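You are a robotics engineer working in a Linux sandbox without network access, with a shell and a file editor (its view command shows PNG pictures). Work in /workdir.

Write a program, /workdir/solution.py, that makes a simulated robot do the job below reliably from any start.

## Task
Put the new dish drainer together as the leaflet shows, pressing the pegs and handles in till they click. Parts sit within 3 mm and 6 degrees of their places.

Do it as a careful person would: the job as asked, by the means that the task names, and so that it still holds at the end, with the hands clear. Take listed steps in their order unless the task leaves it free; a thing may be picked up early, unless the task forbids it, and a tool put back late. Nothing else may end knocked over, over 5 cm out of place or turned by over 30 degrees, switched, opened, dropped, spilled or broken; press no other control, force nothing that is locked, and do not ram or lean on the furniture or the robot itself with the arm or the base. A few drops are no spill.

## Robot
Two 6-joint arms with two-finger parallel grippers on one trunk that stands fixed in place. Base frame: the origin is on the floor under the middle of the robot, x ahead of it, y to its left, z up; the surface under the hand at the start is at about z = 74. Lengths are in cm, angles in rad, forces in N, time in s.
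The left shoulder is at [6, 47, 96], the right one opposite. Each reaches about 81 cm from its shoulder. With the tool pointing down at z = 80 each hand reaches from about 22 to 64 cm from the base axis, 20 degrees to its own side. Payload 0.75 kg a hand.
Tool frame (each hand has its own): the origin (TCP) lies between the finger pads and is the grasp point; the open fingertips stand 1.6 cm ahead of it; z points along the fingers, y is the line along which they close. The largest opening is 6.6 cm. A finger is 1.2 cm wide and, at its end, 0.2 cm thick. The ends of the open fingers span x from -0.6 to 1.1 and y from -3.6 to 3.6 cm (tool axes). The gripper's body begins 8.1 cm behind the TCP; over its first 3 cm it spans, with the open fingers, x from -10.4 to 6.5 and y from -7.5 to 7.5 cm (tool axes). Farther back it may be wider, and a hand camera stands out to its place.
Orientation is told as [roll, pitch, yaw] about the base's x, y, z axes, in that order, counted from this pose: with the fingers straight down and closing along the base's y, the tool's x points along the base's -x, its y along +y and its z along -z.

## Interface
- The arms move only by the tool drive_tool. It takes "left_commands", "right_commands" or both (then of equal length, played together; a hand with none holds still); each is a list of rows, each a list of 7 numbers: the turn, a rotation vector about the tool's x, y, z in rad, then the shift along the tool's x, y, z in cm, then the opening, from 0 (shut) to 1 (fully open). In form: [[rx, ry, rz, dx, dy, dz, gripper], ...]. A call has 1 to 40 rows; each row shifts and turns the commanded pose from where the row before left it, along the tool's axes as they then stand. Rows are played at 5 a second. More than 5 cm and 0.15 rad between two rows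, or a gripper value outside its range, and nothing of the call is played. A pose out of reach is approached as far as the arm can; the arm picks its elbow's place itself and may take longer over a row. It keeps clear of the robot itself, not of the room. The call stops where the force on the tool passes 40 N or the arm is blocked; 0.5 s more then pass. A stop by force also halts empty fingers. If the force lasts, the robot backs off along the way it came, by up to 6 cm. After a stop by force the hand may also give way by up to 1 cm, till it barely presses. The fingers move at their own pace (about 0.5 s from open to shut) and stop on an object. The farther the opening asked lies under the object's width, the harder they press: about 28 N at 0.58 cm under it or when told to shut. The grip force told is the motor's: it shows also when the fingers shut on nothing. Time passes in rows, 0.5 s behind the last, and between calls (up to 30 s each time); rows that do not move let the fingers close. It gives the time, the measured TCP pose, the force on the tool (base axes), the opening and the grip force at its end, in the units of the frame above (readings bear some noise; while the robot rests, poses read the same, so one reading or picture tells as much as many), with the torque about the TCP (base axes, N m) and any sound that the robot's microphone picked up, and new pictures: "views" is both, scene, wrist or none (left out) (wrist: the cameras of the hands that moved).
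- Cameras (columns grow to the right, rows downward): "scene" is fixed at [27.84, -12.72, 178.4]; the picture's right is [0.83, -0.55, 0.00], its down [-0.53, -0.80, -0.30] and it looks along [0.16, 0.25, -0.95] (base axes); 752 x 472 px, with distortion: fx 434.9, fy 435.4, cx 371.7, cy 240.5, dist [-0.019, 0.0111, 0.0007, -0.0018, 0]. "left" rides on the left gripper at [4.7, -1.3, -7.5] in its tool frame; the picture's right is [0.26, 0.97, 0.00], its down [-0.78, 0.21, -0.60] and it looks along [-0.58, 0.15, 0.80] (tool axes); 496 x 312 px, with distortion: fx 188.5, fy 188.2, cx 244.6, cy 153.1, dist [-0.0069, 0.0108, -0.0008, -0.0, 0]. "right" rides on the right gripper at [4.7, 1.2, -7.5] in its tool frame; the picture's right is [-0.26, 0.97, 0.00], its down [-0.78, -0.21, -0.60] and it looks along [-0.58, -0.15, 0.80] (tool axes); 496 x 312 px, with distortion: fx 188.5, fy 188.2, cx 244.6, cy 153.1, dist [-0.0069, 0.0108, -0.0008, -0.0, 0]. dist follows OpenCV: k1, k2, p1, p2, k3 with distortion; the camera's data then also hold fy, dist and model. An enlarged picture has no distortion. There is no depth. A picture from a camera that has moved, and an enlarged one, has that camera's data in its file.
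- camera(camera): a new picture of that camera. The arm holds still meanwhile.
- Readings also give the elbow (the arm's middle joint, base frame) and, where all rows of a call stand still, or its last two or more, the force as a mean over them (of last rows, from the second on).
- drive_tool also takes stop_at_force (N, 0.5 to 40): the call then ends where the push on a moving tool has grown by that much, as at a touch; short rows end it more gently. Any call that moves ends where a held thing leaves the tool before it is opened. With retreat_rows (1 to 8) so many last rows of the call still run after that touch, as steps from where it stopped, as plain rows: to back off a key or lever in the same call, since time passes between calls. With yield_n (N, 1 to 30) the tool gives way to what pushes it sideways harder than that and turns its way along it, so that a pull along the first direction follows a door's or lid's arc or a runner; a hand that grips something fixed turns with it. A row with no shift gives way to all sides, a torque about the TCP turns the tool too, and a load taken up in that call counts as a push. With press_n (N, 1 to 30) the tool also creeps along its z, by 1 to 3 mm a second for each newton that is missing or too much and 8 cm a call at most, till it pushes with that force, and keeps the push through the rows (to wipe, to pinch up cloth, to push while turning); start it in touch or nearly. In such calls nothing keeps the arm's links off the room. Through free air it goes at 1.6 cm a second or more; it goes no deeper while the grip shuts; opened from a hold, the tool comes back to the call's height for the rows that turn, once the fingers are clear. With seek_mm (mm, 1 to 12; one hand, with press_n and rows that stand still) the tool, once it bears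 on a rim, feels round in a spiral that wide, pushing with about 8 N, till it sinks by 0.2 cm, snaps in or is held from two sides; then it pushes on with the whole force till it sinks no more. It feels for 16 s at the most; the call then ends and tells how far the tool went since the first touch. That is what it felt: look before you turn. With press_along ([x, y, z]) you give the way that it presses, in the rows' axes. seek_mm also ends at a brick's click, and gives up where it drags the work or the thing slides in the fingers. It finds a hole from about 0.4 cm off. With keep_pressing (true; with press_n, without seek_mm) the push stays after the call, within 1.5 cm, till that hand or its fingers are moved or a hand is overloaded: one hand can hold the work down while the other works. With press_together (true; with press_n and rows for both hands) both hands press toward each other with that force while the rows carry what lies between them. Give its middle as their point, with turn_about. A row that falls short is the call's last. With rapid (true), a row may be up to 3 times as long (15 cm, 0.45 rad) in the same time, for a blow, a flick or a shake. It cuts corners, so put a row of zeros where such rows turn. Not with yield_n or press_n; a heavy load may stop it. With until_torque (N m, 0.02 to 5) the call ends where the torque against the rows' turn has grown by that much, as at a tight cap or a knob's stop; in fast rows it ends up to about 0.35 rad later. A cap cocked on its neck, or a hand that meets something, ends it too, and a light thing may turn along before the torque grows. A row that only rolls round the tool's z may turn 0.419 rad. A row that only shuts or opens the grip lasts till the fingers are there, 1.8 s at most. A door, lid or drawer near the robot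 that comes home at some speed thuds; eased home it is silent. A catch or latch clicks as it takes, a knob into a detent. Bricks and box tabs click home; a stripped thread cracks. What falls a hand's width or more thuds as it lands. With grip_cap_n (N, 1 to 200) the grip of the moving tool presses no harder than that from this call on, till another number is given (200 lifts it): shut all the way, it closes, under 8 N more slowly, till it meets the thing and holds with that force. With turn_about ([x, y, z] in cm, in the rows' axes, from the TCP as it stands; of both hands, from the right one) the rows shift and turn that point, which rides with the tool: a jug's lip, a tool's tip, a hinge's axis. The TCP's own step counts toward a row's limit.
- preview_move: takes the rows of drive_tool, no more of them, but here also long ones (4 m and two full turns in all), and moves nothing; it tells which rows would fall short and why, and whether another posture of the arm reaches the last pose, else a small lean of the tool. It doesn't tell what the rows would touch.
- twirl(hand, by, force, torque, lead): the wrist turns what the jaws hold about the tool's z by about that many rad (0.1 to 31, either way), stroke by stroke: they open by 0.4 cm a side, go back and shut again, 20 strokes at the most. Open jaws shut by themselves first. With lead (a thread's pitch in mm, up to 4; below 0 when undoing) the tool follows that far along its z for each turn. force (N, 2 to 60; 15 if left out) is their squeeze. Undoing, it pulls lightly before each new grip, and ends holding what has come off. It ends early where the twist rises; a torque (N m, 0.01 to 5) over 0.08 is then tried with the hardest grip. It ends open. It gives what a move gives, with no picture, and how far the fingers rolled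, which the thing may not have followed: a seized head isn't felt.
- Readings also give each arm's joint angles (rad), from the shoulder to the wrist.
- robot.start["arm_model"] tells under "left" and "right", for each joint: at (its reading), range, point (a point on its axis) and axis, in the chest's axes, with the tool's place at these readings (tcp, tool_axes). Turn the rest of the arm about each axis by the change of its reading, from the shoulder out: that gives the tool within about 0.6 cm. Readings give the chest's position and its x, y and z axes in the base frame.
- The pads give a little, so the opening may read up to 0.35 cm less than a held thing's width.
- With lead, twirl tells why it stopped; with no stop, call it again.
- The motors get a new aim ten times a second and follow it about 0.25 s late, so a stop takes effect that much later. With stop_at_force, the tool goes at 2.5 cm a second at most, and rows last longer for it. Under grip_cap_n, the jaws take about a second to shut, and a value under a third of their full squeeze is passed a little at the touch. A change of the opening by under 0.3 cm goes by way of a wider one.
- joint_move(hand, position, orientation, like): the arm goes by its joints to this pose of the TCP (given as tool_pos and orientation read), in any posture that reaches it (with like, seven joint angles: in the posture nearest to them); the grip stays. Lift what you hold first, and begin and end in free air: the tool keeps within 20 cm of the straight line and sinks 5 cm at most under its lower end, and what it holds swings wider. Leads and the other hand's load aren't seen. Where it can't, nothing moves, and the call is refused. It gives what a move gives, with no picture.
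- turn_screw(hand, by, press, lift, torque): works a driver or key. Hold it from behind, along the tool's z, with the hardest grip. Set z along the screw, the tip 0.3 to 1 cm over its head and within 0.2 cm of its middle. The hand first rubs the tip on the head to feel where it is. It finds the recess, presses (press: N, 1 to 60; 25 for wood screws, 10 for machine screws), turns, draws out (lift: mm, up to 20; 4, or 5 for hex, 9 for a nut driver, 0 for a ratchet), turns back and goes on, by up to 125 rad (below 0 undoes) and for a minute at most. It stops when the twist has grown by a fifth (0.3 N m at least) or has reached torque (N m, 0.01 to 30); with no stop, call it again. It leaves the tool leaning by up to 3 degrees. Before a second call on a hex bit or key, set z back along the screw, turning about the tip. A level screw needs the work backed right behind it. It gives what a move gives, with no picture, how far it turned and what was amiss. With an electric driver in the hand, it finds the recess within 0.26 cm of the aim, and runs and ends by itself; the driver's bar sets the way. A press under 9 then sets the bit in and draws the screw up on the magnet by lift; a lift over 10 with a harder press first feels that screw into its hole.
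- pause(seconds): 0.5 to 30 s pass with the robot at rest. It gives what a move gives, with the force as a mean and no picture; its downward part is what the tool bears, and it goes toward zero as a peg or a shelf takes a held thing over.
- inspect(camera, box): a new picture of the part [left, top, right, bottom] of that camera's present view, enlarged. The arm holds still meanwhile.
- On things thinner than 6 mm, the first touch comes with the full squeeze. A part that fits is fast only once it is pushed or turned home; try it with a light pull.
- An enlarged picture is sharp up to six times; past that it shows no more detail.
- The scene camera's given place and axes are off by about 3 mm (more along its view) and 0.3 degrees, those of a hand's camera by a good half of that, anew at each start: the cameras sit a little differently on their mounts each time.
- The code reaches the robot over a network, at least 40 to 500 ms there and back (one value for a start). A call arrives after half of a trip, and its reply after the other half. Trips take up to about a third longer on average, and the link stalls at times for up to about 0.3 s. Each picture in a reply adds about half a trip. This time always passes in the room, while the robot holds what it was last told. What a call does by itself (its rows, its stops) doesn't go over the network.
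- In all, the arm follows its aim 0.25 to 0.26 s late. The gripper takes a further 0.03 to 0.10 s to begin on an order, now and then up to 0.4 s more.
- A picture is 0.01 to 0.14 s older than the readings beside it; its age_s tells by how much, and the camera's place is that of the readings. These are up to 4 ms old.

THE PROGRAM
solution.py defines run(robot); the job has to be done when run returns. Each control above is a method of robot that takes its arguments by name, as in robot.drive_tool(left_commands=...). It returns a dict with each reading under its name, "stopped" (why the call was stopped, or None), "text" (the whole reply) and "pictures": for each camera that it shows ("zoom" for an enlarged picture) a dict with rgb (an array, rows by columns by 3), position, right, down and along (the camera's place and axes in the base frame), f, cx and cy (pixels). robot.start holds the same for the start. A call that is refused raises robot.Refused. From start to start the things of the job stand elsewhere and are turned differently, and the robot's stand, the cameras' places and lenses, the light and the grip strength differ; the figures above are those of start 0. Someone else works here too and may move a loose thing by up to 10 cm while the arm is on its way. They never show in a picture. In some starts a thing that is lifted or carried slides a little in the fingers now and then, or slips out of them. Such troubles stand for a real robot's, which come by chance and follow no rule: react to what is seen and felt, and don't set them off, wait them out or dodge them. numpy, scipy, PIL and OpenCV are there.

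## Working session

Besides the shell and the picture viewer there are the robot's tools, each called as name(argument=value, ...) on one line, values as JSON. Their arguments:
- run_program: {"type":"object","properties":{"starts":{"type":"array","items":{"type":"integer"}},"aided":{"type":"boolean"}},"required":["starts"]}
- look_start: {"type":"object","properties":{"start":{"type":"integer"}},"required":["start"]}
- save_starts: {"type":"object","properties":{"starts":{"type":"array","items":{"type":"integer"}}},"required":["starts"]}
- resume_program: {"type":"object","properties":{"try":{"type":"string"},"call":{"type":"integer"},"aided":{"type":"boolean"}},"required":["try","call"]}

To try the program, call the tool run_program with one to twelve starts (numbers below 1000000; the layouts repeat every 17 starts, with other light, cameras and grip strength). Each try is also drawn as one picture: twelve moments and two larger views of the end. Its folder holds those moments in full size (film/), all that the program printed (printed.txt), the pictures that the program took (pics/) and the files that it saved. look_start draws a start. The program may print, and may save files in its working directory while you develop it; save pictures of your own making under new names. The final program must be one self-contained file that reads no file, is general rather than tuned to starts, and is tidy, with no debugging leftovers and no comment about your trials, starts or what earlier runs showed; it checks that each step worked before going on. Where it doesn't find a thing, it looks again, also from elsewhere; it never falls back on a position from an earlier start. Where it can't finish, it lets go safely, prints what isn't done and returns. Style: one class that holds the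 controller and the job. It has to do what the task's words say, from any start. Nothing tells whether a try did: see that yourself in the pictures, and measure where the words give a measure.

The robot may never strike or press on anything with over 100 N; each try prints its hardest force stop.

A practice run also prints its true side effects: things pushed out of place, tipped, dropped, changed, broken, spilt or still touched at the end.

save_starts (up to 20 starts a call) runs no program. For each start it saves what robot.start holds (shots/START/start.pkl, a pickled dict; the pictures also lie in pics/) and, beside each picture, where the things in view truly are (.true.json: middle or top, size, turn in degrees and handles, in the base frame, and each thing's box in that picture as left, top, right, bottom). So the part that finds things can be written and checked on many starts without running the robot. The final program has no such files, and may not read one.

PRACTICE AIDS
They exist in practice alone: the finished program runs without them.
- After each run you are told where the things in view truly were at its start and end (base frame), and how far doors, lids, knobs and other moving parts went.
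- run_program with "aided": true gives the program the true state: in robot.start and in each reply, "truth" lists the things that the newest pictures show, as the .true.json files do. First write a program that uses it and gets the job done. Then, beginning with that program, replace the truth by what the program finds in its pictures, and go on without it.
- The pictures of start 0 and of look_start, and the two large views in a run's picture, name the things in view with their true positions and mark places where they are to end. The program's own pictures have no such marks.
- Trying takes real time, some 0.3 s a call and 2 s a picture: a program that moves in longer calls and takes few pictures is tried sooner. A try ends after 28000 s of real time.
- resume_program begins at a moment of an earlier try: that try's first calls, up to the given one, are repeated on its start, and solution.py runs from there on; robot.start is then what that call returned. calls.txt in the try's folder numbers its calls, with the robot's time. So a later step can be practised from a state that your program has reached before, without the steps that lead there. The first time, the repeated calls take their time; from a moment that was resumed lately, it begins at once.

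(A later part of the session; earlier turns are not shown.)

```bash
cd /workdir; cat dev/e_zplan.py; cat dev/e_zz_stray.py
```

```text
# ---------------------------------------------------------------- grasps

# Per kind: height of the grip on the part, its width there, the opening to come with and the one to let go with.
GRIP = dict(tall=(8.95, 0.7, 2.8, 1.3), low=(6.15, 0.7, 2.8, 1.2), handle=(6.0, 0.9, 3.0, 1.6), peg=(7.2, 1.2, 3.4, 2.4), cup=(7.4, 5.2, 6.6, 6.1))
OUTLINES = {kind: np.vstack([SHAPES[kind].balls[:, :3], *SHAPES[kind].blocks]) for kind in GRIP}
TALL = {kind: OUTLINES[kind][:, 2].max() for kind in GRIP}
# The turns after which a part looks the same.
SYMMETRIES = {kind: np.array([flat(0, 0, 0, 2 * math.pi * k / count) for k in range(count)])
              for kind, count in dict(tall=2, low=2, handle=2, peg=12, cup=4).items()}
# The point between the pads, in the tool's axes, at which parts are gripped.
PINCH = np.array([0.25, 0, 0.7])
# Parts travel this far above their seats.
CARRY = 10.9


def grasps(kind):
    """Tool poses in the part's frame by style and turn, and a cost for each style. The tool leans with its camera's side down."""
    styles = grid([0, 0.2, 0.36, 0.5, 0.64][kind == "handle":], [0, -0.12, 0.12] if kind in ("tall", "low") else [0])
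    poses = [SYMMETRIES[kind] @ pose((0 if kind == "peg" else -2.4 * lean, 0, GRIP[kind][0]), (roll, 0, 0))
             @ pose(turn=(0, -lean, 0)) @ TOOL_DOWN @ pose(-PINCH) for lean, roll in styles]
    return np.array(poses), 0.5 * styles[:, 0] + 12 * styles[:, 0] ** 4 + np.abs(styles[:, 1])


GRASPS = {kind: grasps(kind) for kind in GRIP}

# The base is moved by a grip across its rim and the wall of an empty socket: place, turn and width of such grips.
RIM_GRIPS = [(x, -8.875, 0, 5.25) for x in (-10.8, -3.6, 3.6, 10.8)] + [(x, 0, QUARTER, 2.8) for x in (-15.6, 15.6)] + [(9.5, 10.665, 0, 1.67)]
# For each way to hold the base: the tool's pose in the base's frame, the width and the lean.
HOLDS = [(flat(x, y, 0.75, turn + flip) @ pose((0, 0, 0.6 * lean), (0, -lean, 0)) @ TOOL_DOWN @ pose((-0.25, 0, -1.6)), width, lean)
         for x, y, turn, width in RIM_GRIPS for flip in (0, math.pi) for lean in (0, 0.35)]


def seat_pose(seat):
    _, x, y, turn = seat
    return flat(x, y, FLOOR_Z, turn)


def balls_of(things):
    """Balls (centre, radius) that cover the upper parts of these things (kind, pose)."""
    return np.vstack([np.zeros((0, 4))] + [np.column_stack([carry(T, SHAPES[kind].balls[:, :3]), SHAPES[kind].balls[:, 3]]) for kind, T in things])


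def crowding(tools, opening, balls):
    """For each of the tool's poses, a cost for the hand's coming near the balls."""
    gaps = np.reshape([clearance(T, opening, balls) for T in tools.reshape(-1, 4, 4)], tools.shape[:-2])
    return (np.maximum(1.2 - gaps, 0) / 0.9) ** 2 + 20 * (gaps < 0)


# ---------------------------------------------------------------- where the base should stand

SHIFT_STEP, TURN_STEP, TURNS = 1.25, math.pi / 24, 48
NEVER = 1e4


def over_table(poses, points):
    """Where points of a level frame lie (pose, point, x and y) at each of its poses."""
    return np.tensordot(poses[:, :2, [0, 1, 3]], np.column_stack([points[:, :2], np.ones(len(points))]), (2, 1)).transpose(0, 2, 1)


def at_cells(image, points):
    """A map's values under the points."""
    i = np.clip((points[..., 0] - MAP_X[0]) / CELL + 0.5, 0, len(MAP_X) - 1).astype(int)
    j = np.clip((points[..., 1] - MAP_Y[0]) / CELL + 0.5, 0, len(MAP_Y) - 1).astype(int)
    return image[i, j]


def gaps_to(T, half, radius):
    """How far each cell of the map lies outside a rounded rectangle."""
    out = np.abs(carry(inverse(T), grid(MAP_X, MAP_Y, [0]))[:, :2]) - half + radius
    return (np.linalg.norm(out.clip(0), axis=1) + out.max(1).clip(None, 0) - radius).reshape(len(MAP_X), -1)


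def height_map(balls, trays):
    """For each cell, the height that the hand has to stay above."""
    heights = np.zeros((len(MAP_X), len(MAP_Y)), np.float32)
    for T in trays:
        heights[gaps_to(T, (14.5, 11.5), 1.8) < 0.2] = TABLE_Z + 1.5
    for x, y, z, radius in balls[np.argsort(balls[:, 2])]:
        centre = round((y - MAP_Y[0]) / CELL), round((x - MAP_X[0]) / CELL)
        cv2.circle(heights, centre, round((radius + 1.3) / CELL), z + radius + 0.8, -1)
    return heights


def bumps(bases, tool, opening, heights):
    """At which poses of the base the hand, at this pose in the base's frame, comes under the heights."""
    out = opening / 2
    points = carry(tool, np.vstack([grid([0.25], [-out - 0.3, out + 0.3], [1.5]), grid([-1.3, 1.8], [-out - 1.3, out + 1.3], [-1.3]),
                                    grid([-2.4, 0, 2.9], [-out - 4.4, -out - 2, out + 2, out + 4.4], [-4.1]),
                                    grid([-2.7, 3.2], span(7.5, 2.5), [-6.5]), grid([6.7], span(3.4, 2.2), [-6.4]), grid([6.5], span(7.5, 2.5), [-8.1])]))
    points = points[TABLE_Z + points[:, 2] < heights.max()]
    return (TABLE_Z + points[:, 2] < at_cells(heights, over_table(bases, points))).any(1)


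def base_lattice(base, trays, gaps, bounds, cups, edge):
    """The poses that the base can take: poses, the present one's number, pairs of neighbours, the cost of each such move and of each pose.

    gaps, bounds and cups: maps of the distances to what it should not touch, to what it must stay out of, and to the cups.
    It costs most to brush a tray on a way toward that tray's middle, for the base would take it along.
    """
    xs, ys = base[0, 3] + span(30, SHIFT_STEP), base[1, 3] + span(30, SHIFT_STEP)
    xs = xs[(xs >= min(edge + 9, base[0, 3])) & (xs <= max(edge + 30, base[0, 3]))]
    cells = grid(xs, ys, yaw_of(base) + TURN_STEP * np.arange(TURNS))
    poses = np.tile(np.eye(4), (len(cells), 1, 1))
    poses[:, :3, :3] = Rotation.from_rotvec(cells[:, 2:] * UP).as_matrix()
    poses[:, :3, 3] = cells * [1, 1, 0] + TABLE_Z * UP
    outlines = over_table(poses, ring(17, 11.5, 1.65, 1.5)[0])
    gap, bound = at_cells(gaps, outlines).min(1), at_cells(bounds, outlines).min(1)
    here = np.argmin(np.abs(poses - base).sum((1, 2)))
    free = bound >= min(0, bound[here])
    number = np.where(free, np.cumsum(free) - 1, -1).reshape(len(xs), len(ys), TURNS)
    overhang = np.maximum(edge - outlines[free, :, 0].min(1), 0)
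    unease = 0.1 * np.maximum(0.8 - gap[free], 0) + 0.002 * overhang ** 2
    toll = 1 + np.maximum(1.2 - gap[free], 0) ** 2 + 1.5 * (at_cells(cups, outlines[free]).min(1) < 2) + 0.015 * overhang ** 2
    padded, pairs, costs = np.pad(number, ((1, 1), (1, 1), (0, 0)), constant_values=-1), [], []
    for i, j, k in np.delete(grid(*[[-1, 0, 1]] * 3), 13, axis=0):
        other = np.roll(padded, (i, j, k), (0, 1, 2))[1:-1, 1:-1]
        both = (number >= 0) & (other >= 0)
        pairs.append(np.column_stack([number[both], other[both]]))
        costs.append(0.012 * math.hypot(SHIFT_STEP * i, SHIFT_STEP * j, 14 * TURN_STEP * k) * toll[pairs[-1]].sum(1))
    pairs, costs, outlines = np.vstack(pairs), np.concatenate(costs), outlines[free]
    for T in trays:
        near, far = at_cells(gaps_to(T, (14.5, 11.5), 1.8), outlines), np.linalg.norm(outlines - T[:2, 3], axis=2)
        point = near.argmin(1)[pairs[:, 1]]
        costs += 0.7 * np.maximum(1.4 - near[pairs[:, 1], point], 0) * np.maximum(far[pairs[:, 0], point] - far[pairs[:, 1], point], 0)
    return SimpleNamespace(poses=poses[free], here=number.ravel()[here], pairs=pairs, costs=costs, unease=unease, overhang=overhang)


def hold_graph(lattice, heights, effort):
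    """Nodes: each pose of the base, free and then in each hold that a hand can have on it. Links: taking hold, letting go and dragging."""
    count = len(lattice.poses)
    holds, states, links = [(None, -1)], [np.arange(count)], []
    for hand in SHOULDER:
        for k, (G, width, lean) in enumerate(HOLDS):
            cost = effort(hand, lattice.poses @ G, 0, 1.0)
            able = np.flatnonzero(cost < 1)
            able = able[~bumps(lattice.poses[able], G, width, heights)]
            node = np.full(count, -1)
            node[able] = sum(map(len, states)) + np.arange(len(able))
            ends = able[~bumps(lattice.poses[able], G, width + 1.3, heights)]
            ends_cost = 0.7 + lean + cost[ends]
            pairs = node[lattice.pairs]
            both = (pairs >= 0).all(1)
            links += [np.column_stack([a, b, ends_cost, np.full(len(ends), k)]) for a, b in ((ends, node[ends]), (node[ends], ends))]
            links.append(np.column_stack([pairs[both], lattice.costs[both] * (1 + cost[lattice.pairs[both, 0]]), np.full(both.sum(), k)]))
            holds += [(hand, k)]
            states.append(able)
    return SimpleNamespace(links=np.vstack(links), state=np.concatenate(states), hold=np.repeat(np.arange(len(holds)), list(map(len, states))), holds=holds)


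def after_drags(graph, costs, filled):
    """The least cost of each pose if the base may first be dragged, with these seats filled; and the node from which each node is reached."""
    balls = balls_of([(seat[0], seat_pose(seat)) for seat in filled])
    usable = np.array([clearance(G, width + 1.3, balls) > 0.6 and all(math.dist(seat[1:3], G[:2, 3]) > 3 for seat in filled) for G, width, _ in HOLDS])
    a, b, cost, _ = graph.links[usable[graph.links[:, 3].astype(int)]].T
    source, known, cost = len(graph.state), np.flatnonzero(costs < NEVER), cost * (1 + len(filled) / 14)
    matrix = csr_matrix((np.r_[cost, costs[known] + 1], (np.r_[a, np.full(len(known), source)], np.r_[b, known])), (source + 1,) * 2)
    least, before = dijkstra(matrix, indices=source, return_predecessors=True)
    return least[: len(costs)] - 1, before


def cheapest_course(lattice, graph, steps, filled, seating, reluctance):
    """The drags and seatings that finish the job.

    steps: for each, the orders of (seat, part) that it may be done in. seating gives the cost of one for each pose of the base.
    reluctance: what it costs more to begin with a drag.
    """
    elsewhere = np.arange(len(lattice.poses)) != lattice.here
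    costs, history = np.where(elsewhere, np.inf, 0), []
    for orders in steps:
        first, tried = after_drags(graph, costs, filled), []
        if not history:
            first[0][elsewhere] += reluctance
        for order in orders:
            done, trail = list(filled), []
            for seat, part in order:
                if not trail:
                    mine, before = first
                elif seat[0] in ("tall", "low"):
                    before = None
                else:
                    mine, before = after_drags(graph, mine, done)
                mine = mine + seating(seat, part, done)
                done.append(seat)
                trail.append((seat, part, before))
            tried.append((mine, trail))
        costs, filled = np.min([mine for mine, _ in tried], axis=0), done
        history.append(tried)
    costs = costs + 0.3 * np.maximum(lattice.overhang - 1, 0)
    node, course = int(np.argmin(costs)), []
    total = costs[node]
    for tried in history[::-1] if total < NEVER else []:
        for seat, part, before in min(tried, key=lambda option: option[0][node])[1][::-1]:
            course.append(SimpleNamespace(seat=seat, part=part, path=[]))
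            while before is not None and before[node] < len(graph.state):
                held, node = graph.hold[node], before[node]
                if graph.hold[node] and not held:
                    hand, k = graph.holds[graph.hold[node]]
                    course.append(SimpleNamespace(seat=None, hand=hand, hold=HOLDS[k], path=[]))
                if graph.hold[node]:
                    course[-1].path.insert(0, lattice.poses[graph.state[node]])
    return course[::-1], total


# ---------------------------------------------------------------- parts that have fallen

# The channel in which each kind stands out from what it may lie on, and by how much at least.
STANDS_OUT = dict(tall=(RED, 0.2), cup=(RED, 0.2), low=(TEAL, 0.12), handle=(LIGHT, 0.12), peg=(LIGHT, 0.12))


def resting(kind, tilt):
    """The pose in which a part, tipped by so much, rests on a level frame with its middle over the origin."""
    T = pose(turn=(tilt, 0, 0))
    return lifted(T, -carry(T, OUTLINES[kind])[:, 2].min(), -T[:2, 2] * TALL[kind] / 2)


def under(view, pixel, z):
    """The point at this height that the view shows at this pixel."""
    ray = view.T[:3, :3] @ np.r_[(pixel - view.centre) / view.f, 1]
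    return view.T[:3, 3] + ray * (z - view.T[2, 3]) / ray[2]


def newcomers(view, before, kind, known):
    """The pixels that have taken this kind's colour since an earlier view and belong to none of the known things (kind, pose)."""
    channel, least = STANDS_OUT[kind]
    corners = grid([40, 60], [-20, 20], [TABLE_Z])
    warp = cv2.getPerspectiveTransform(*[project(v, corners)[0].astype(np.float32) for v in (before, view)])
    earlier = cv2.warpPerspective(before.channels[channel], warp, view.hidden.shape[::-1], borderMode=cv2.BORDER_REPLICATE)
    rise, masks = cv2.GaussianBlur(view.channels[channel] - earlier, (0, 0), 0.7), colours(view)
    table = np.zeros_like(view.hidden)
    paint_hull(table, project(view, grid(MAP_X[[12, -1]], MAP_Y[[0, -1]], [TABLE_Z]))[0])
    for other, T in known:
        table &= 1 - grown(silhouette(view, other, T), 1)
    return table & (1 - view.hidden) & (rise - np.median(rise) > least) & ~masks.wood & ~masks.tray


def stray_guesses(view, patch, kind):
    """Poses in which a part would cover this patch of pixels, the likeliest first."""
    centre, found = np.argwhere(patch).mean(0)[::-1], []
    scale = view.f / np.linalg.norm(under(view, centre, TABLE_Z) - view.T[:3, 3])
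    size, play = round(14 * scale), round(2.5 * scale)
    seen = cv2.getRectSubPix(patch, (size + 2 * play,) * 2, tuple(centre))
    for tilt, yaw in grid(np.arange(0, 1.9, 0.26), np.arange(0, 2 * math.pi, 0.2)):
        T = flat(0, 0, TABLE_Z + FLOOR_Z, yaw) @ resting(kind, tilt)
        z = carry(T, TALL[kind] / 2 * UP)[2]
        cover = cv2.getRectSubPix(silhouette(view, kind, lifted(T, 0, under(view, centre, z)[:2])), (size, size), tuple(centre))
        _, common, _, at = cv2.minMaxLoc(cv2.matchTemplate(seen, cover, cv2.TM_CCORR))
        found.append((common / (cover.sum() + patch.sum() - common), lifted(T, 0, under(view, centre + at - play, z)[:2])))
    guesses = []
    for share, T in sorted(found, key=lambda guess: -guess[0]):
        if share > 0.25 and not any(alike(kind, T, other) < 0.3 for other in guesses):
            guesses.append(T)
    return guesses[:10]


def alike(kind, A, B):
    """By how much two poses of a part are turned against each other, as far as that shows."""
    return min(np.linalg.norm(turn_of(inverse(A) @ B @ turn)) for turn in SYMMETRIES[kind])


def patches(mask):
    """The few largest connected patches of a mask."""
    count, labels = cv2.connectedComponents(grown(mask, 2))
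    sizes = np.bincount(labels[mask > 0], minlength=count)
    return [mask & (labels == k) for k in np.argsort(-sizes)[:3] if sizes[k] > 25]


def fit_stray(view, kind, T, others, eye, spread, slides):
    """Lays a part on a view. spread and slides tell how far it may be off, across and along its line of sight from the eye."""
    frame = pose(carry(T, TALL[kind] / 2 * UP))
    frame[:3, :3] = Rotation.align_vectors([eye - frame[:3, 3]], [UP])[0].as_matrix()
    E, score = register(view, [(kind, T, -1)], others, frame, spread, steps_in(frame, slides), 3)
    return E @ T, score
```

```bash
cd /workdir; cat dev/a_geom.py dev/d_arm.py
```

```text
import math
import re
from types import SimpleNamespace

import cv2
import numpy as np
from scipy.sparse import csr_matrix
from scipy.sparse.csgraph import dijkstra
from scipy.spatial.transform import Rotation

# ---------------------------------------------------------------- rigid motions

UP = np.array([0.0, 0.0, 1.0])
TOOL_DOWN = np.diag([-1.0, 1.0, -1.0, 1.0])


def pose(place=(0, 0, 0), turn=(0, 0, 0)):
    """4 x 4 pose from a place and a rotation vector."""
    T = np.eye(4)
    T[:3, :3] = cv2.Rodrigues(np.asarray(turn, float))[0]
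    T[:3, 3] = place
    return T


def flat(x, y, z, yaw=0.0):
    return pose((x, y, z), (0, 0, yaw))


def inverse(T):
    out = np.eye(4)
    out[:3, :3] = T[:3, :3].T
    out[:3, 3] = -T[:3, :3].T @ T[:3, 3]
    return out


def carry(T, points):
    return np.asarray(points, float) @ T[:3, :3].T + T[:3, 3]


def turn_of(T):
    return Rotation.from_matrix(T[:3, :3]).as_rotvec()


def yaw_of(T):
    return math.atan2(T[1, 0], T[0, 0])


def tilt_of(T):
    return math.acos(min(1.0, max(-1.0, T[2, 2])))


def wrap(angle, period=2 * math.pi):
    return (angle + period / 2) % period - period / 2


def unit(v):
    return v / np.maximum(np.linalg.norm(v, axis=-1, keepdims=True), 1e-9)


def moved(T, step):
    """T, or each of an array of poses, shifted by step[:3] and turned about its own origin by step[3:], in the outer axes."""
    out = T.copy()
    out[..., :3, :3] = pose(turn=step[3:])[:3, :3] @ T[..., :3, :3]
    out[..., :3, 3] += step[:3]
    return out


def step_between(A, B):
    """The step with which moved() takes A to B."""
    return np.r_[B[:3, 3] - A[:3, 3], turn_of(B @ inverse(A))]


def steps_in(frame, steps):
    """Steps along the frame's axes, told in the outer ones."""
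    return (steps.reshape(-1, 3) @ frame[:3, :3].T).reshape(-1, 6)


def lifted(T, height, aside=(0, 0)):
    out = T.copy()
    out[..., :3, 3] += [*aside, height]
    return out


# ---------------------------------------------------------------- the arms

SHOULDER = dict(left=np.array([6.0, 47.0, 96.0]), right=np.array([6.0, -47.0, 96.0]))
UPPER_ARM, FOREARM, HAND, STRETCHED = 30.6, 30.0, 20.0, 59.6
FULL_OPENING = 6.6
STIFFNESS = np.array([90, 240, 230, 25, 80, 10])  # N m per rad
# The robot keeps this hull of the hand (tool axes) out of its own body, which ends at this x and this z.
HULL = np.vstack([grid([-1.8, 1.8], [-4.2, 4.2], [1.6]), grid([-3, 3], [-6.2, 6.2], [-2.5, -6]), grid([-3, 6.8], [-6.2, 6.2], [-8.3])])
BODY_ENDS = np.array([[18.3], [84.4]])


def wrist_of(hand, T):
    """The wrist's place from the shoulder, for one tool pose or an array of them."""
    return T[..., :3, 3] - HAND * T[..., :3, 2] - SHOULDER[hand]


def joints_of(hand, T):
    """Joint angles (first axis) that give the tool this pose, with the elbow up; the arm is stretched where it is too far."""
    x, y, z = np.moveaxis(wrist_of(hand, T), -1, 0)
    far = np.minimum(np.sqrt(x * x + y * y + z * z), STRETCHED)
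    bend = np.arccos((far ** 2 - UPPER_ARM ** 2 - FOREARM ** 2) / (2 * UPPER_ARM * FOREARM))
    waist = np.arctan2(y, x)
    lift = np.arctan2(np.hypot(x, y), z) - np.arctan2(FOREARM * np.sin(bend), UPPER_ARM + FOREARM * np.cos(bend))
    c, s, down, out = (a[..., None] for a in (np.cos(waist), np.sin(waist), np.cos(lift + bend), np.sin(lift + bend)))
    ahead, aside = c * T[..., 0, :3] + s * T[..., 1, :3], c * T[..., 1, :3] - s * T[..., 0, :3]
    under, along = down * ahead - out * T[..., 2, :3], out * ahead + down * T[..., 2, :3]
    return np.array([waist, lift, bend, np.arctan2(aside[..., 2], under[..., 2]), np.arccos(np.clip(along[..., 2], -1, 1)),
                     np.arctan2(along[..., 1], -along[..., 0])])


def strain(hand, T, margin=0.0):
    """A cost that is below 1 where the arm reaches the pose with room to spare."""
    q = joints_of(hand, T)
    far = np.linalg.norm(wrist_of(hand, T), axis=-1) + margin
    shares = [(far - 54) / 5, (30 - far) / 4, (abs(q[5]) - 2.3) / 0.5, (abs(q[3]) - 0.9) / 0.5, (0.8 - q[4]) / 0.4, (q[4] - 1.85) / 0.25]
    return np.max(shares, axis=0).clip(0) ** 4


def body_gap(T):
    """How far the hand stays from the robot's body, for one tool pose or an array of them."""
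    return (T[..., ::2, :3] @ HULL.T + T[..., ::2, 3:] - BODY_ENDS).max(-2).min(-1)


def pose_of(hand, q):
    """The tool's pose at these joint angles."""
    return (flat(*SHOULDER[hand], q[0]) @ pose(turn=(0, q[1], 0)) @ pose((0, 0, UPPER_ARM), (0, q[2], 0))
            @ flat(0, 0, FOREARM, q[3]) @ pose(turn=(0, q[4], 0)) @ flat(0, 0, HAND, q[5]))


def joint_rates(hand, q):
    """The tool's step (rows) for a turn of each joint (columns)."""
    T = pose_of(hand, q)
    return np.column_stack([step_between(T, pose_of(hand, q + nudge)) for nudge in np.eye(6) * 1e-5]) / 1e-5


def play(q):
    """How far each joint's aim must lead before the joint follows, in rad. The shoulder's grows with its load."""
    out = UPPER_ARM * math.sin(q[1]) + FOREARM * math.sin(q[1] + q[2])
    return np.array([0.003, 0.00026 * max(out, 25), 0.006, 0.004, 0.0035, 0.0035])


def tool_pose(place, orientation):
    T = pose(place)
    T[:3, :3] = Rotation.from_euler("xyz", orientation).as_matrix()
    return T @ TOOL_DOWN


def bearing(hand, T):
    x, y, _ = T[:3, 3] - SHOULDER[hand]
    return math.atan2(y, x)


def line(hand, A, B, pace):
    """Poses from A (left out) straight to B, turning the way that the wrist can."""
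    ends = []
    for T in (A, B):
        angles = Rotation.from_matrix((T @ TOOL_DOWN)[:3, :3]).as_euler("xyz")
        angles[2] = bearing(hand, T) + wrap(angles[2] - bearing(hand, T))
        ends.append(np.r_[T[:3, 3], angles])
    way = ends[1] - ends[0]
    count = max(1, math.ceil(np.linalg.norm(way[:3]) / pace), math.ceil(np.linalg.norm(way[3:]) / (0.03 * pace)))
    return [tool_pose(*np.split(ends[0] + way * k / count, 2)) for k in range(1, count + 1)]


def rows_through(aims, opening):
    """The rows of drive_tool that lead from the first aim through the others."""
    rows = []
    for A, B in zip(aims, aims[1:]):
        step = inverse(A) @ B
        count = max(1, math.ceil(np.linalg.norm(step[:3, 3]) / 4.9), math.ceil(np.linalg.norm(turn_of(step)) / 0.145))
        turn, shift = turn_of(step) / count, step[:3, 3] / count
        for k in range(count):
            rows.append([*turn.tolist(), *(shift @ pose(turn=k * turn)[:3, :3]).tolist(), min(1.0, max(0.0, opening / FULL_OPENING))])
    return rows


def hide_arm(view, hand, tool, elbow):
    """Marks the pixels of the scene camera's view that this arm covers."""
    joints = [(SHOULDER[hand] - 12 * UP, 11), (SHOULDER[hand], 5.5), (elbow, 6.8), (carry(tool, -HAND * UP), 5),
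              (carry(tool, (-2.5, 0, -11)), 9.5), (tool[:3, 3], 3.5)]
    circle = ring(1, 1, 1, 0.4)[1] @ view.T[:3, :3].T
    for pair in zip(joints, joints[1:]):
        paint_hull(view.hidden, project(view, np.vstack([np.add(centre, radius * circle) for centre, radius in pair]))[0])


def hand_gaps(points, opening):
    """How far points (tool axes) lie outside the fingers, their roots, their rail, the camera and the gripper's body."""
    x, y, z = np.moveaxis(points, -1, 0)
    out, back, wide = np.abs(y) - opening / 2, 1.6 - z, np.abs(x - 0.25)
    pieces = [(-back, -out, 0.93 * (out - 0.2 - 0.39 * back), 0.95 * (wide - 0.6 - 0.34 * back), wide - 2.7, out - 4.4),
              (z + 4.1, wide - 2.7, -out, out - 4.4),
              (z + 6.5, wide - 3.0, np.abs(y) - 7.5),
              (z + 6.4, np.abs(x - 4.7) - 2.0, np.abs(y) - 3.4),
              (z + 8.1, x - 6.5, -10.4 - x, np.abs(y) - 7.5)]
    return np.array([np.max(piece, axis=0) for piece in pieces])


def clearance(tool, opening, balls):
    """The gap between the hand and the nearest of these balls (centre, radius)."""
    near = balls[np.abs(balls[:, :3] - tool[:3, 3]).max(1) < 18]
    return float((hand_gaps((near[:, :3] - tool[:3, 3]) @ tool[:3, :3], opening) - near[:, 3]).min(initial=9))
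```

```bash
cd /workdir; cat dev/b_model.py dev/e_survey.py
```

```text
# ---------------------------------------------------------------- shapes

# An edge is sought in one of these picture channels.
LIGHT, RED, TEAL, GLOW, PALE, WARM = range(6)
# Shades of faces, darkest first; only their order counts.
WALL, TOP, FLOOR, BRIM = 1, 2, 3, 4


def ring(hx, hy, radius, spacing):
    """Points and outward normals round a rounded rectangle of these half sizes."""
    points, normals = [], []
    for k in range(4):
        along, out = (hx, hy) if k % 2 else (hy, hx)
        n = np.array([math.cos(k * math.pi / 2), math.sin(k * math.pi / 2)])
        t = np.array([-n[1], n[0]])
        half = along - radius
        if half > 0.05:
            count = max(2, round(2 * half / spacing))
            for s in (np.arange(count) + 0.5) / count * 2 - 1:
                points.append(out * n + s * half * t)
                normals.append(n)
        if radius > 0.05:
            count = max(4, round(radius * math.pi / 2 / spacing))
            for a in (np.arange(count) + 0.5) / count * math.pi / 2:
                m = math.cos(a) * n + math.sin(a) * t
                points.append((out - radius) * n + half * t + radius * m)
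                normals.append(m)
    pad = np.zeros((len(points), 1))
    return np.hstack([points, pad]), np.hstack([normals, pad])


def swept(size, profile, at=(0, 0), outline=None, crease=LIGHT, spacing=0.4):
    """Edge samples of a cross-section swept round a rounded rectangle.

    profile: corners (inset, height, shade of the face that follows), from the outside inward.
    The first and the last one only give the direction of the faces beside them.
    A row of the result: point, tangent, two face normals, the two ways off the edge along these
    faces, their shades, convex or not, channel of the outline (-1: by shade), channel of the crease.
    """
    rows = []
    for before, (inset, z, shade), after in zip(profile, profile[1:], profile[2:]):
        points, n = ring(size[0] - inset, size[1] - inset, max(size[2] - inset, 0), spacing)
        a = unit(np.array([inset - before[0], z - before[1]]))
        b = unit(np.array([after[0] - inset, after[1] - z]))
        tags = [before[2], shade, a[0] * b[1] < a[1] * b[0], -1 if outline is None else outline, crease]
        rows.append(np.hstack([points + [at[0], at[1], z], np.cross(UP, n),
                               a[1] * n + a[0] * UP, b[1] * n + b[0] * UP,
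                               a[0] * n - a[1] * UP, b[1] * UP - b[0] * n, np.tile(tags, (len(n), 1))]))
    return np.vstack(rows)


def rod(path, radius, channel, spacing=0.25):
    """Samples along a round rod: centre, tangent, radius, channel of its outline."""
    path = np.asarray(path, float)
    run = np.r_[0, np.cumsum(np.linalg.norm(np.diff(path, axis=0), axis=1))]
    marks = np.concatenate([np.linspace(a, b, max(1, round((b - a) / spacing)), endpoint=False) for a, b in zip(run, run[1:])] + [run[-1:]])
    centres = np.column_stack([np.interp(marks, run, path[:, k]) for k in range(3)])
    radii = np.interp(marks, run[[0, -1]], np.broadcast_to(radius, 2))
    return np.column_stack([centres, unit(np.gradient(centres, axis=0)), radii, np.full(len(marks), channel)])


def block(hx, hy, radius, low, high):
    """Corners of a convex upright block."""
    rim = ring(hx, hy, max(radius, 0.06), 50)[0]
    return np.vstack([rim + low * UP, rim + high * UP])


def walls(size, thick, high, at=(0, 0)):
    """The four walls round a rectangle as boxes (low corner, high corner)."""
    hx, hy = size[:2]
    spans = [(-hx, -hy, thick - hx, hy), (hx - thick, -hy, hx, hy), (-hx, -hy, hx, thick - hy), (-hx, hy - thick, hx, hy)]
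    return [[x0 + at[0], y0 + at[1], 0, x1 + at[0], y1 + at[1], high] for x0, y0, x1, y1 in spans]


def shape(edges, rods=(), blocks=(), boxes=()):
    """edges and rods show in pictures, blocks and boxes hide what lies behind them, balls are kept clear of."""
    edges, rods = np.vstack(edges), np.vstack([np.zeros((0, 8)), *rods])
    high = edges[edges[:, 2] > 5, :3][::3]
    balls = np.vstack([rods[::2, [0, 1, 2, 6]], np.column_stack([high, np.zeros(len(high))])])
    return SimpleNamespace(edges=edges, rods=rods, blocks=list(blocks), boxes=np.reshape(boxes, (-1, 6)), balls=balls)


def dish_shape(size, high, sockets):
    """A shallow dish with a rim, and with bevelled sockets (place, half sizes) on its floor."""
    rim = [(0, 0, TOP), (0, high, BRIM), (RIM, high, TOP), (RIM, FLOOR_Z, FLOOR)]
    profile = [(-1, FLOOR_Z, FLOOR), (0, FLOOR_Z, WALL), (0, MOUTH_Z, TOP), (0.21, MOUTH_Z, TOP),
               (0.38, MOUTH_Z - 0.17, WALL), (0.38, FLOOR_Z, FLOOR), (0.5, FLOOR_Z, FLOOR)]
    edges, boxes = [swept(size, rim, outline=LIGHT)], walls(size, RIM, high)
    for at, half in sockets:
        edges.append(swept(half, profile, at, spacing=0.2 if half[2] else 0.4))
        if not half[2]:
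            boxes += walls(half, 0.38, MOUTH_Z - 0.17, at)
    return shape(edges, boxes=boxes)


def arch(spread, shoulder, height, radius, bend, channel):
    """The bent rod of a hoop or a handle. It runs along x and stands on a bar, under whose middle the origin lies."""
    start, corner = np.array([spread, 0, BAR_Z]), np.array([shoulder, 0, height - radius])
    a, b = corner + bend * unit(start - corner), corner - [bend, 0, 0]
    half = [start] + [(1 - s) ** 2 * a + 2 * s * (1 - s) * corner + s * s * b for s in np.linspace(0, 1, 19)]
    return rod(half + [p * [-1, 1, 1] for p in half[::-1]], radius, channel)


def hoop_shape(height, bend, channel):
    bar = swept((5.2, 0.6, 0), [(0.4, 0, TOP), (0, 0, TOP), (0, BAR_Z, TOP), (0.4, BAR_Z, TOP)], outline=channel, spacing=0.25)
    return shape([bar], [arch(4.58, 2.8, height, 0.35, bend, channel)], [block(5.2, 0.6, 0, 0, BAR_Z)])


def handle_shape():
    """The hand sees a handle end-on, so the ends of its bar are sampled most densely."""
    profile = [(0.4, 0, WALL), (0, 0, WALL), (0, BAR_Z, TOP), (0.4, BAR_Z, TOP)]
    bar = np.vstack([swept((4.0, 0.63, 0), profile[k:k + 3], outline=channel, spacing=0.08) for k, channel in enumerate((WARM, LIGHT))])
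    bar = bar[(np.abs(bar[:, 0]) > 3.1) | (np.arange(len(bar)) % 2 == 0)]
    return shape([bar], [arch(3.3, 3.3, 6.38, 0.49, 1.42, PALE)], [block(4.0, 0.63, 0, 0, BAR_Z)])


def peg_shape():
    collar = swept((0.88,) * 3, [(0.4, 1.25, TOP), (0, 1.25, TOP), (0, 1.74, TOP), (0.2, 2.0, TOP)], outline=PALE, spacing=0.12)
    cap = swept((0.6,) * 3, [(0, 5, TOP), (0, 9.1, TOP), (0.08, 9.27, TOP), (0.25, 9.35, TOP), (0.55, 9.35, TOP)], outline=PALE, spacing=0.15)
    return shape([collar, cap], [rod([(0, 0, 2.2), (0, 0, 8.9)], (0.68, 0.6), PALE)],
                 [block(0.88, 0.88, 0.88, 1.25, 1.74), block(0.5, 0.5, 0.5, 0, 1.25)])


def cup_shape():
    profile = [(0.4, 0, WALL), (0.15, 0, WALL), (0, 0.15, WALL), (0, 9.47, TOP), (0.25, 9.47, WALL), (0.25, 5, WALL)]
    corners = [rod([(x, y, 0.3), (x, y, 9.3)], 0.6, RED) for x in (-2, 2) for y in (-2, 2)]
    return shape([swept((2.6, 2.6, 0.6), profile, outline=RED, crease=GLOW, spacing=0.25)], corners, [block(2.6, 2.6, 0.6, 0.1, 9.5)])


def fingers_shape():
    """The outline of the wide open fingers near their tips as the hand's camera sees it, in the tool's axes."""
    lines = [((1.32, 4.73, -1.0), (0.79, 3.59, 1.65), (1, 0.3, 0.5), 14), ((0.79, 3.3, 1.65), (-0.15, 3.3, 1.65), (0, 0, 1), 6),
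             ((-0.15, 3.3, 1.65), (-1.83, 3.75, -3.0), (-1, 0, 0.3), 20)]
    rows = []
    for *vectors, count in lines:
        for a, b, out in np.array([vectors, vectors]) * [[[1, 1, 1]], [[1, -1, 1]]]:
            rows += [np.r_[a + s * (b - a), unit(b - a), -UP, -UP, out, out, 1, 0, 0, -1, GLOW] for s in np.linspace(0.1, 0.9, count)]
    return shape([np.array(rows)])


TABLE_Z, FLOOR_Z, MOUTH_Z, BAR_Z, RIM = 74.0, 0.4, 1.6, 1.42, 0.27
QUARTER = math.pi / 2

# Where the parts go, in the leaflet's order: kind, place on the base (x toward the cups) and turn.
SEATS = ([("tall", -11.8 + 2.9 * k, 4.2, QUARTER) for k in range(3)] + [("low", -11.8 + 2.9 * k, 4.2, QUARTER) for k in range(3, 6)]
         + [("cup", 9.5, y, 0) for y in (0.2, 7.2)] + [("handle", x, 0, QUARTER) for x in (-15.2, 15.2)]
         + [("peg", x, -7.2, 0) for x in (-10.8, -3.6, 3.6, 10.8)])
SOCKET = dict(tall=(1.0, 5.6, 0), low=(1.0, 5.6, 0), cup=(3.01, 3.01, 0), handle=(1.0, 4.4, 0), peg=(0.95, 0.95, 0.95))

# Where the packing trays hold them.
HOLDERS = dict(hoop_tray=[("tall" if (x > 0) == (y != 0) else "low", x, y) for x in (-7, 7) for y in (-7, 0, 7)],
               peg_tray=[("handle", 6, y) for y in (-2, -8)] + [("peg", -10.5, y) for y in (-7.5, -2.5, 2.5, 7.5)])
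HOLDER = dict(tall=(5.68, 1.06, 0), low=(5.68, 1.06, 0), handle=(4.47, 1.06, 0), peg=(0.94, 0.94, 0.94))

SHAPES = dict(base=dish_shape((17, 11.5, 1.65), 2.22, [((x, y), SOCKET[kind]) for kind, x, y, _ in SEATS]),
              tall=hoop_shape(9.28, 1.05, RED), low=hoop_shape(6.5, 1.0, TEAL), handle=handle_shape(), peg=peg_shape(), cup=cup_shape(), fingers=fingers_shape(),
              **{tray: dish_shape((14.5, 11.5, 1.8), 1.3, [((x, y), HOLDER[kind]) for kind, x, y in held]) for tray, held in HOLDERS.items()})


# ---------------------------------------------------------------- the table from above

CELL = 0.5
MAP_X, MAP_Y = np.arange(12, 88, CELL), np.arange(-66, 70, CELL)
PLANAR = [1.5, 1.5, 0.02, 0.001, 0.001, 0.1]


def from_above(view, image, height):
    """An image of the view, laid out on the map's cells at this height over the table."""
    pixels = project(view, grid(MAP_X, MAP_Y, [TABLE_Z + height]))[0].reshape(len(MAP_X), -1, 2)
    return cv2.remap(image.astype(np.float32), pixels.astype(np.float32), None, cv2.INTER_LINEAR)


def colours(view):
    """Masks of the view's wood, greys, tray colour, red and teal. The wood's own colour sets the white balance."""
    r, g, b = cv2.split(np.log(cv2.GaussianBlur(view.rgb, (0, 0), 0.7) + 8))
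    warm, yellow = r - g, g - b
    brown = (warm > 0.2) & (warm < 0.6) & (yellow > 0.1)
    warm, yellow = warm - np.median(warm[brown]) + 0.35, yellow - np.median(yellow[brown]) + 0.25
    light = np.exp(g - np.median(g[brown]))
    red, teal = (warm > 0.7) | ((warm > 0.14) & (yellow < 0.1) & (light < 0.65)), warm < -0.3
    return SimpleNamespace(wood=(warm > 0.24) & ~red & (yellow > 0.1), grey=(np.abs(warm) < 0.14) & (np.abs(yellow) < 0.13),
                           tray=(warm < 0.23) & ~teal & (yellow > 0.17), red=red, teal=teal, light=light)


def table_edge(view, masks):
    """How far ahead the table begins."""
    middle = np.abs(MAP_Y) < 55
    wood = from_above(view, masks.wood * masks.light, 0)[:, middle].mean(1)
    rise = wood[3:] - wood[:-3]
    return float(MAP_X[np.argmax(rise[: len(rise) * 2 // 5])] + 1.5 * CELL)


def peaks(scores, count, apart):
    """The best few cells (x, y, layer) of scores (layer, x, y) that lie apart from each other."""
    layers, best, found = scores.argmax(0), scores.max(0), []
    for _ in range(count):
        i, j = np.unravel_index(np.argmax(best), best.shape)
        found.append((MAP_X[i], MAP_Y[j], layers[i, j]))
        best[np.hypot(MAP_X[:, None] - MAP_X[i], MAP_Y - MAP_Y[j]) < apart] = -9
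    return found


def dish_guesses(view, masks, kind, edge):
    """Poses on the table at which a patch of the dish's colour and size lies, either way round."""
    own = masks.grey if kind == "base" else masks.tray
    patch = from_above(view, np.where(view.hidden, 0.4, own + 0.5 * (masks.red | masks.teal)), 1.0) * (MAP_X[:, None] > BODY_ENDS[0])
    half = SHAPES[kind].edges[:, :2].max(0)
    cells, yaws, scores = grid(span(23, CELL), span(23, CELL), [0]), np.radians(np.arange(0, 180, 4)), []
    for yaw in yaws:
        out = (np.abs(carry(flat(0, 0, 0, -yaw), cells)[:, :2]) - half).max(1).reshape(int(math.sqrt(len(cells))), -1)
        inside, border, around = out < 0, (out < 0) & (out > -2), (out > 0) & (out < 2)
        kernel = 0.5 * inside / inside.sum() + 0.5 * border / border.sum() - 0.7 * around / around.sum()
        scores.append(cv2.filter2D(patch, -1, kernel.astype(np.float32)) - (MAP_X[:, None] < edge + 4))
    return [flat(x, y, TABLE_Z, yaws[k] + flip) for x, y, k in peaks(np.array(scores), 3, 12) for flip in (0, math.pi)]


def cup_guesses(view, masks):
    """Places at which something red of a cup's size stands."""
    layers = [cv2.blur(from_above(view, masks.red, height), (9, 9)) for height in (1.0, 3.5, 6.0, 8.8)]
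    beyond = np.minimum(*[cv2.blur(from_above(view, masks.red, height), (9, 9)) for height in (-5.0, 14.5)])
    scores = 0.5 * np.mean(layers, axis=0) + 0.5 * np.min(layers, axis=0) - 0.1 * beyond
    return [(x, y) for x, y, _ in peaks(scores[None], 6, 5.5) if scores[MAP_X == x, MAP_Y == y] > 0.45]


def fit_flat(view, host, contents, T, others=(), shift=1.5, turn=0.07, slack=2):
    """Lays a thing that stands on the table, with what it holds, on a view of the scene camera."""
    things = [(host, T, -1)] + [(kind, T @ at, 1.15) for kind, at in contents]
    steps = grid(*[span(shift, max(0.3, shift / 10))] * 2, [0], [0], [0], span(turn, 0.025 if contents or host != "cup" else 0.1))
    E, score = register(view, things, others, T, PLANAR, steps, slack)
    T = E @ T
    shown = 1 - lookup(view.hidden, project(view, carry(T, SHAPES[host].edges[:, :3]))[0], 1).mean()
    return flat(*T[:3, 3], yaw_of(T)), score * min(1, shown / 0.4)


def find_dish(view, masks, name, contents, last, edge):
    """The pose of the base or of a tray, sought first where it last stood, then round that place, then anywhere; and how well it fits."""
    fits = [fit_flat(view, name, contents, T) for T in last]
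    if not fits or fits[0][1] < 0.5:
        fits += [fit_flat(view, name, contents, T, (), 4.5, 0.25, 3) for T in last]
    if not fits or fits[-1][1] < 0.5:
        for T in dish_guesses(view, masks, name, edge):
            fits.append(fit_flat(view, name, contents, T))
            if fits[-1][1] > 0.5:
                break
    return max(fits, key=lambda fit: fit[1])


def distances(cells):
    """How far each cell of the map lies from these cells; inside them it is negative."""
    cells = cv2.morphologyEx(cells.astype(np.uint8), cv2.MORPH_OPEN, np.ones((4, 4), np.uint8))
    return CELL * (cv2.distanceTransform(1 - cells, cv2.DIST_L2, 5) - cv2.distanceTransform(cells, cv2.DIST_L2, 5))


def ground(view, masks, things, edge):
    """Two maps: how far each cell lies from anything but these things (kind, pose), and how far bare table is seen round it.

    Greys near the table's edge are the floor's or the robot's. What is not seen counts as free only in the table's front part.
    """
    known = np.zeros_like(view.hidden)
    for kind, T in things:
        paint_hull(known, project(view, carry(T, np.vstack([SHAPES[kind].edges[:, :3], SHAPES[kind].rods[:, :3]])))[0])
    strange = from_above(view, ~masks.wood & (grown(known, 4) == 0) & (masks.light > 0.3), 0) > 0.5
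    unseen = [from_above(view, view.hidden == 0, height) < 0.5 for height in (0, 9.5)]
    floor = (grown((from_above(view, masks.grey, 0) > 0.5).astype(np.uint8), 2) > 0) & (MAP_X[:, None] < edge + 25)
    ahead = MAP_X[:, None] - edge
    return distances(np.where(unseen[0], ahead > 42, strange & ~floor & (ahead > 2))), distances(strange | unseen[0] | unseen[1] | (ahead < 0))
```

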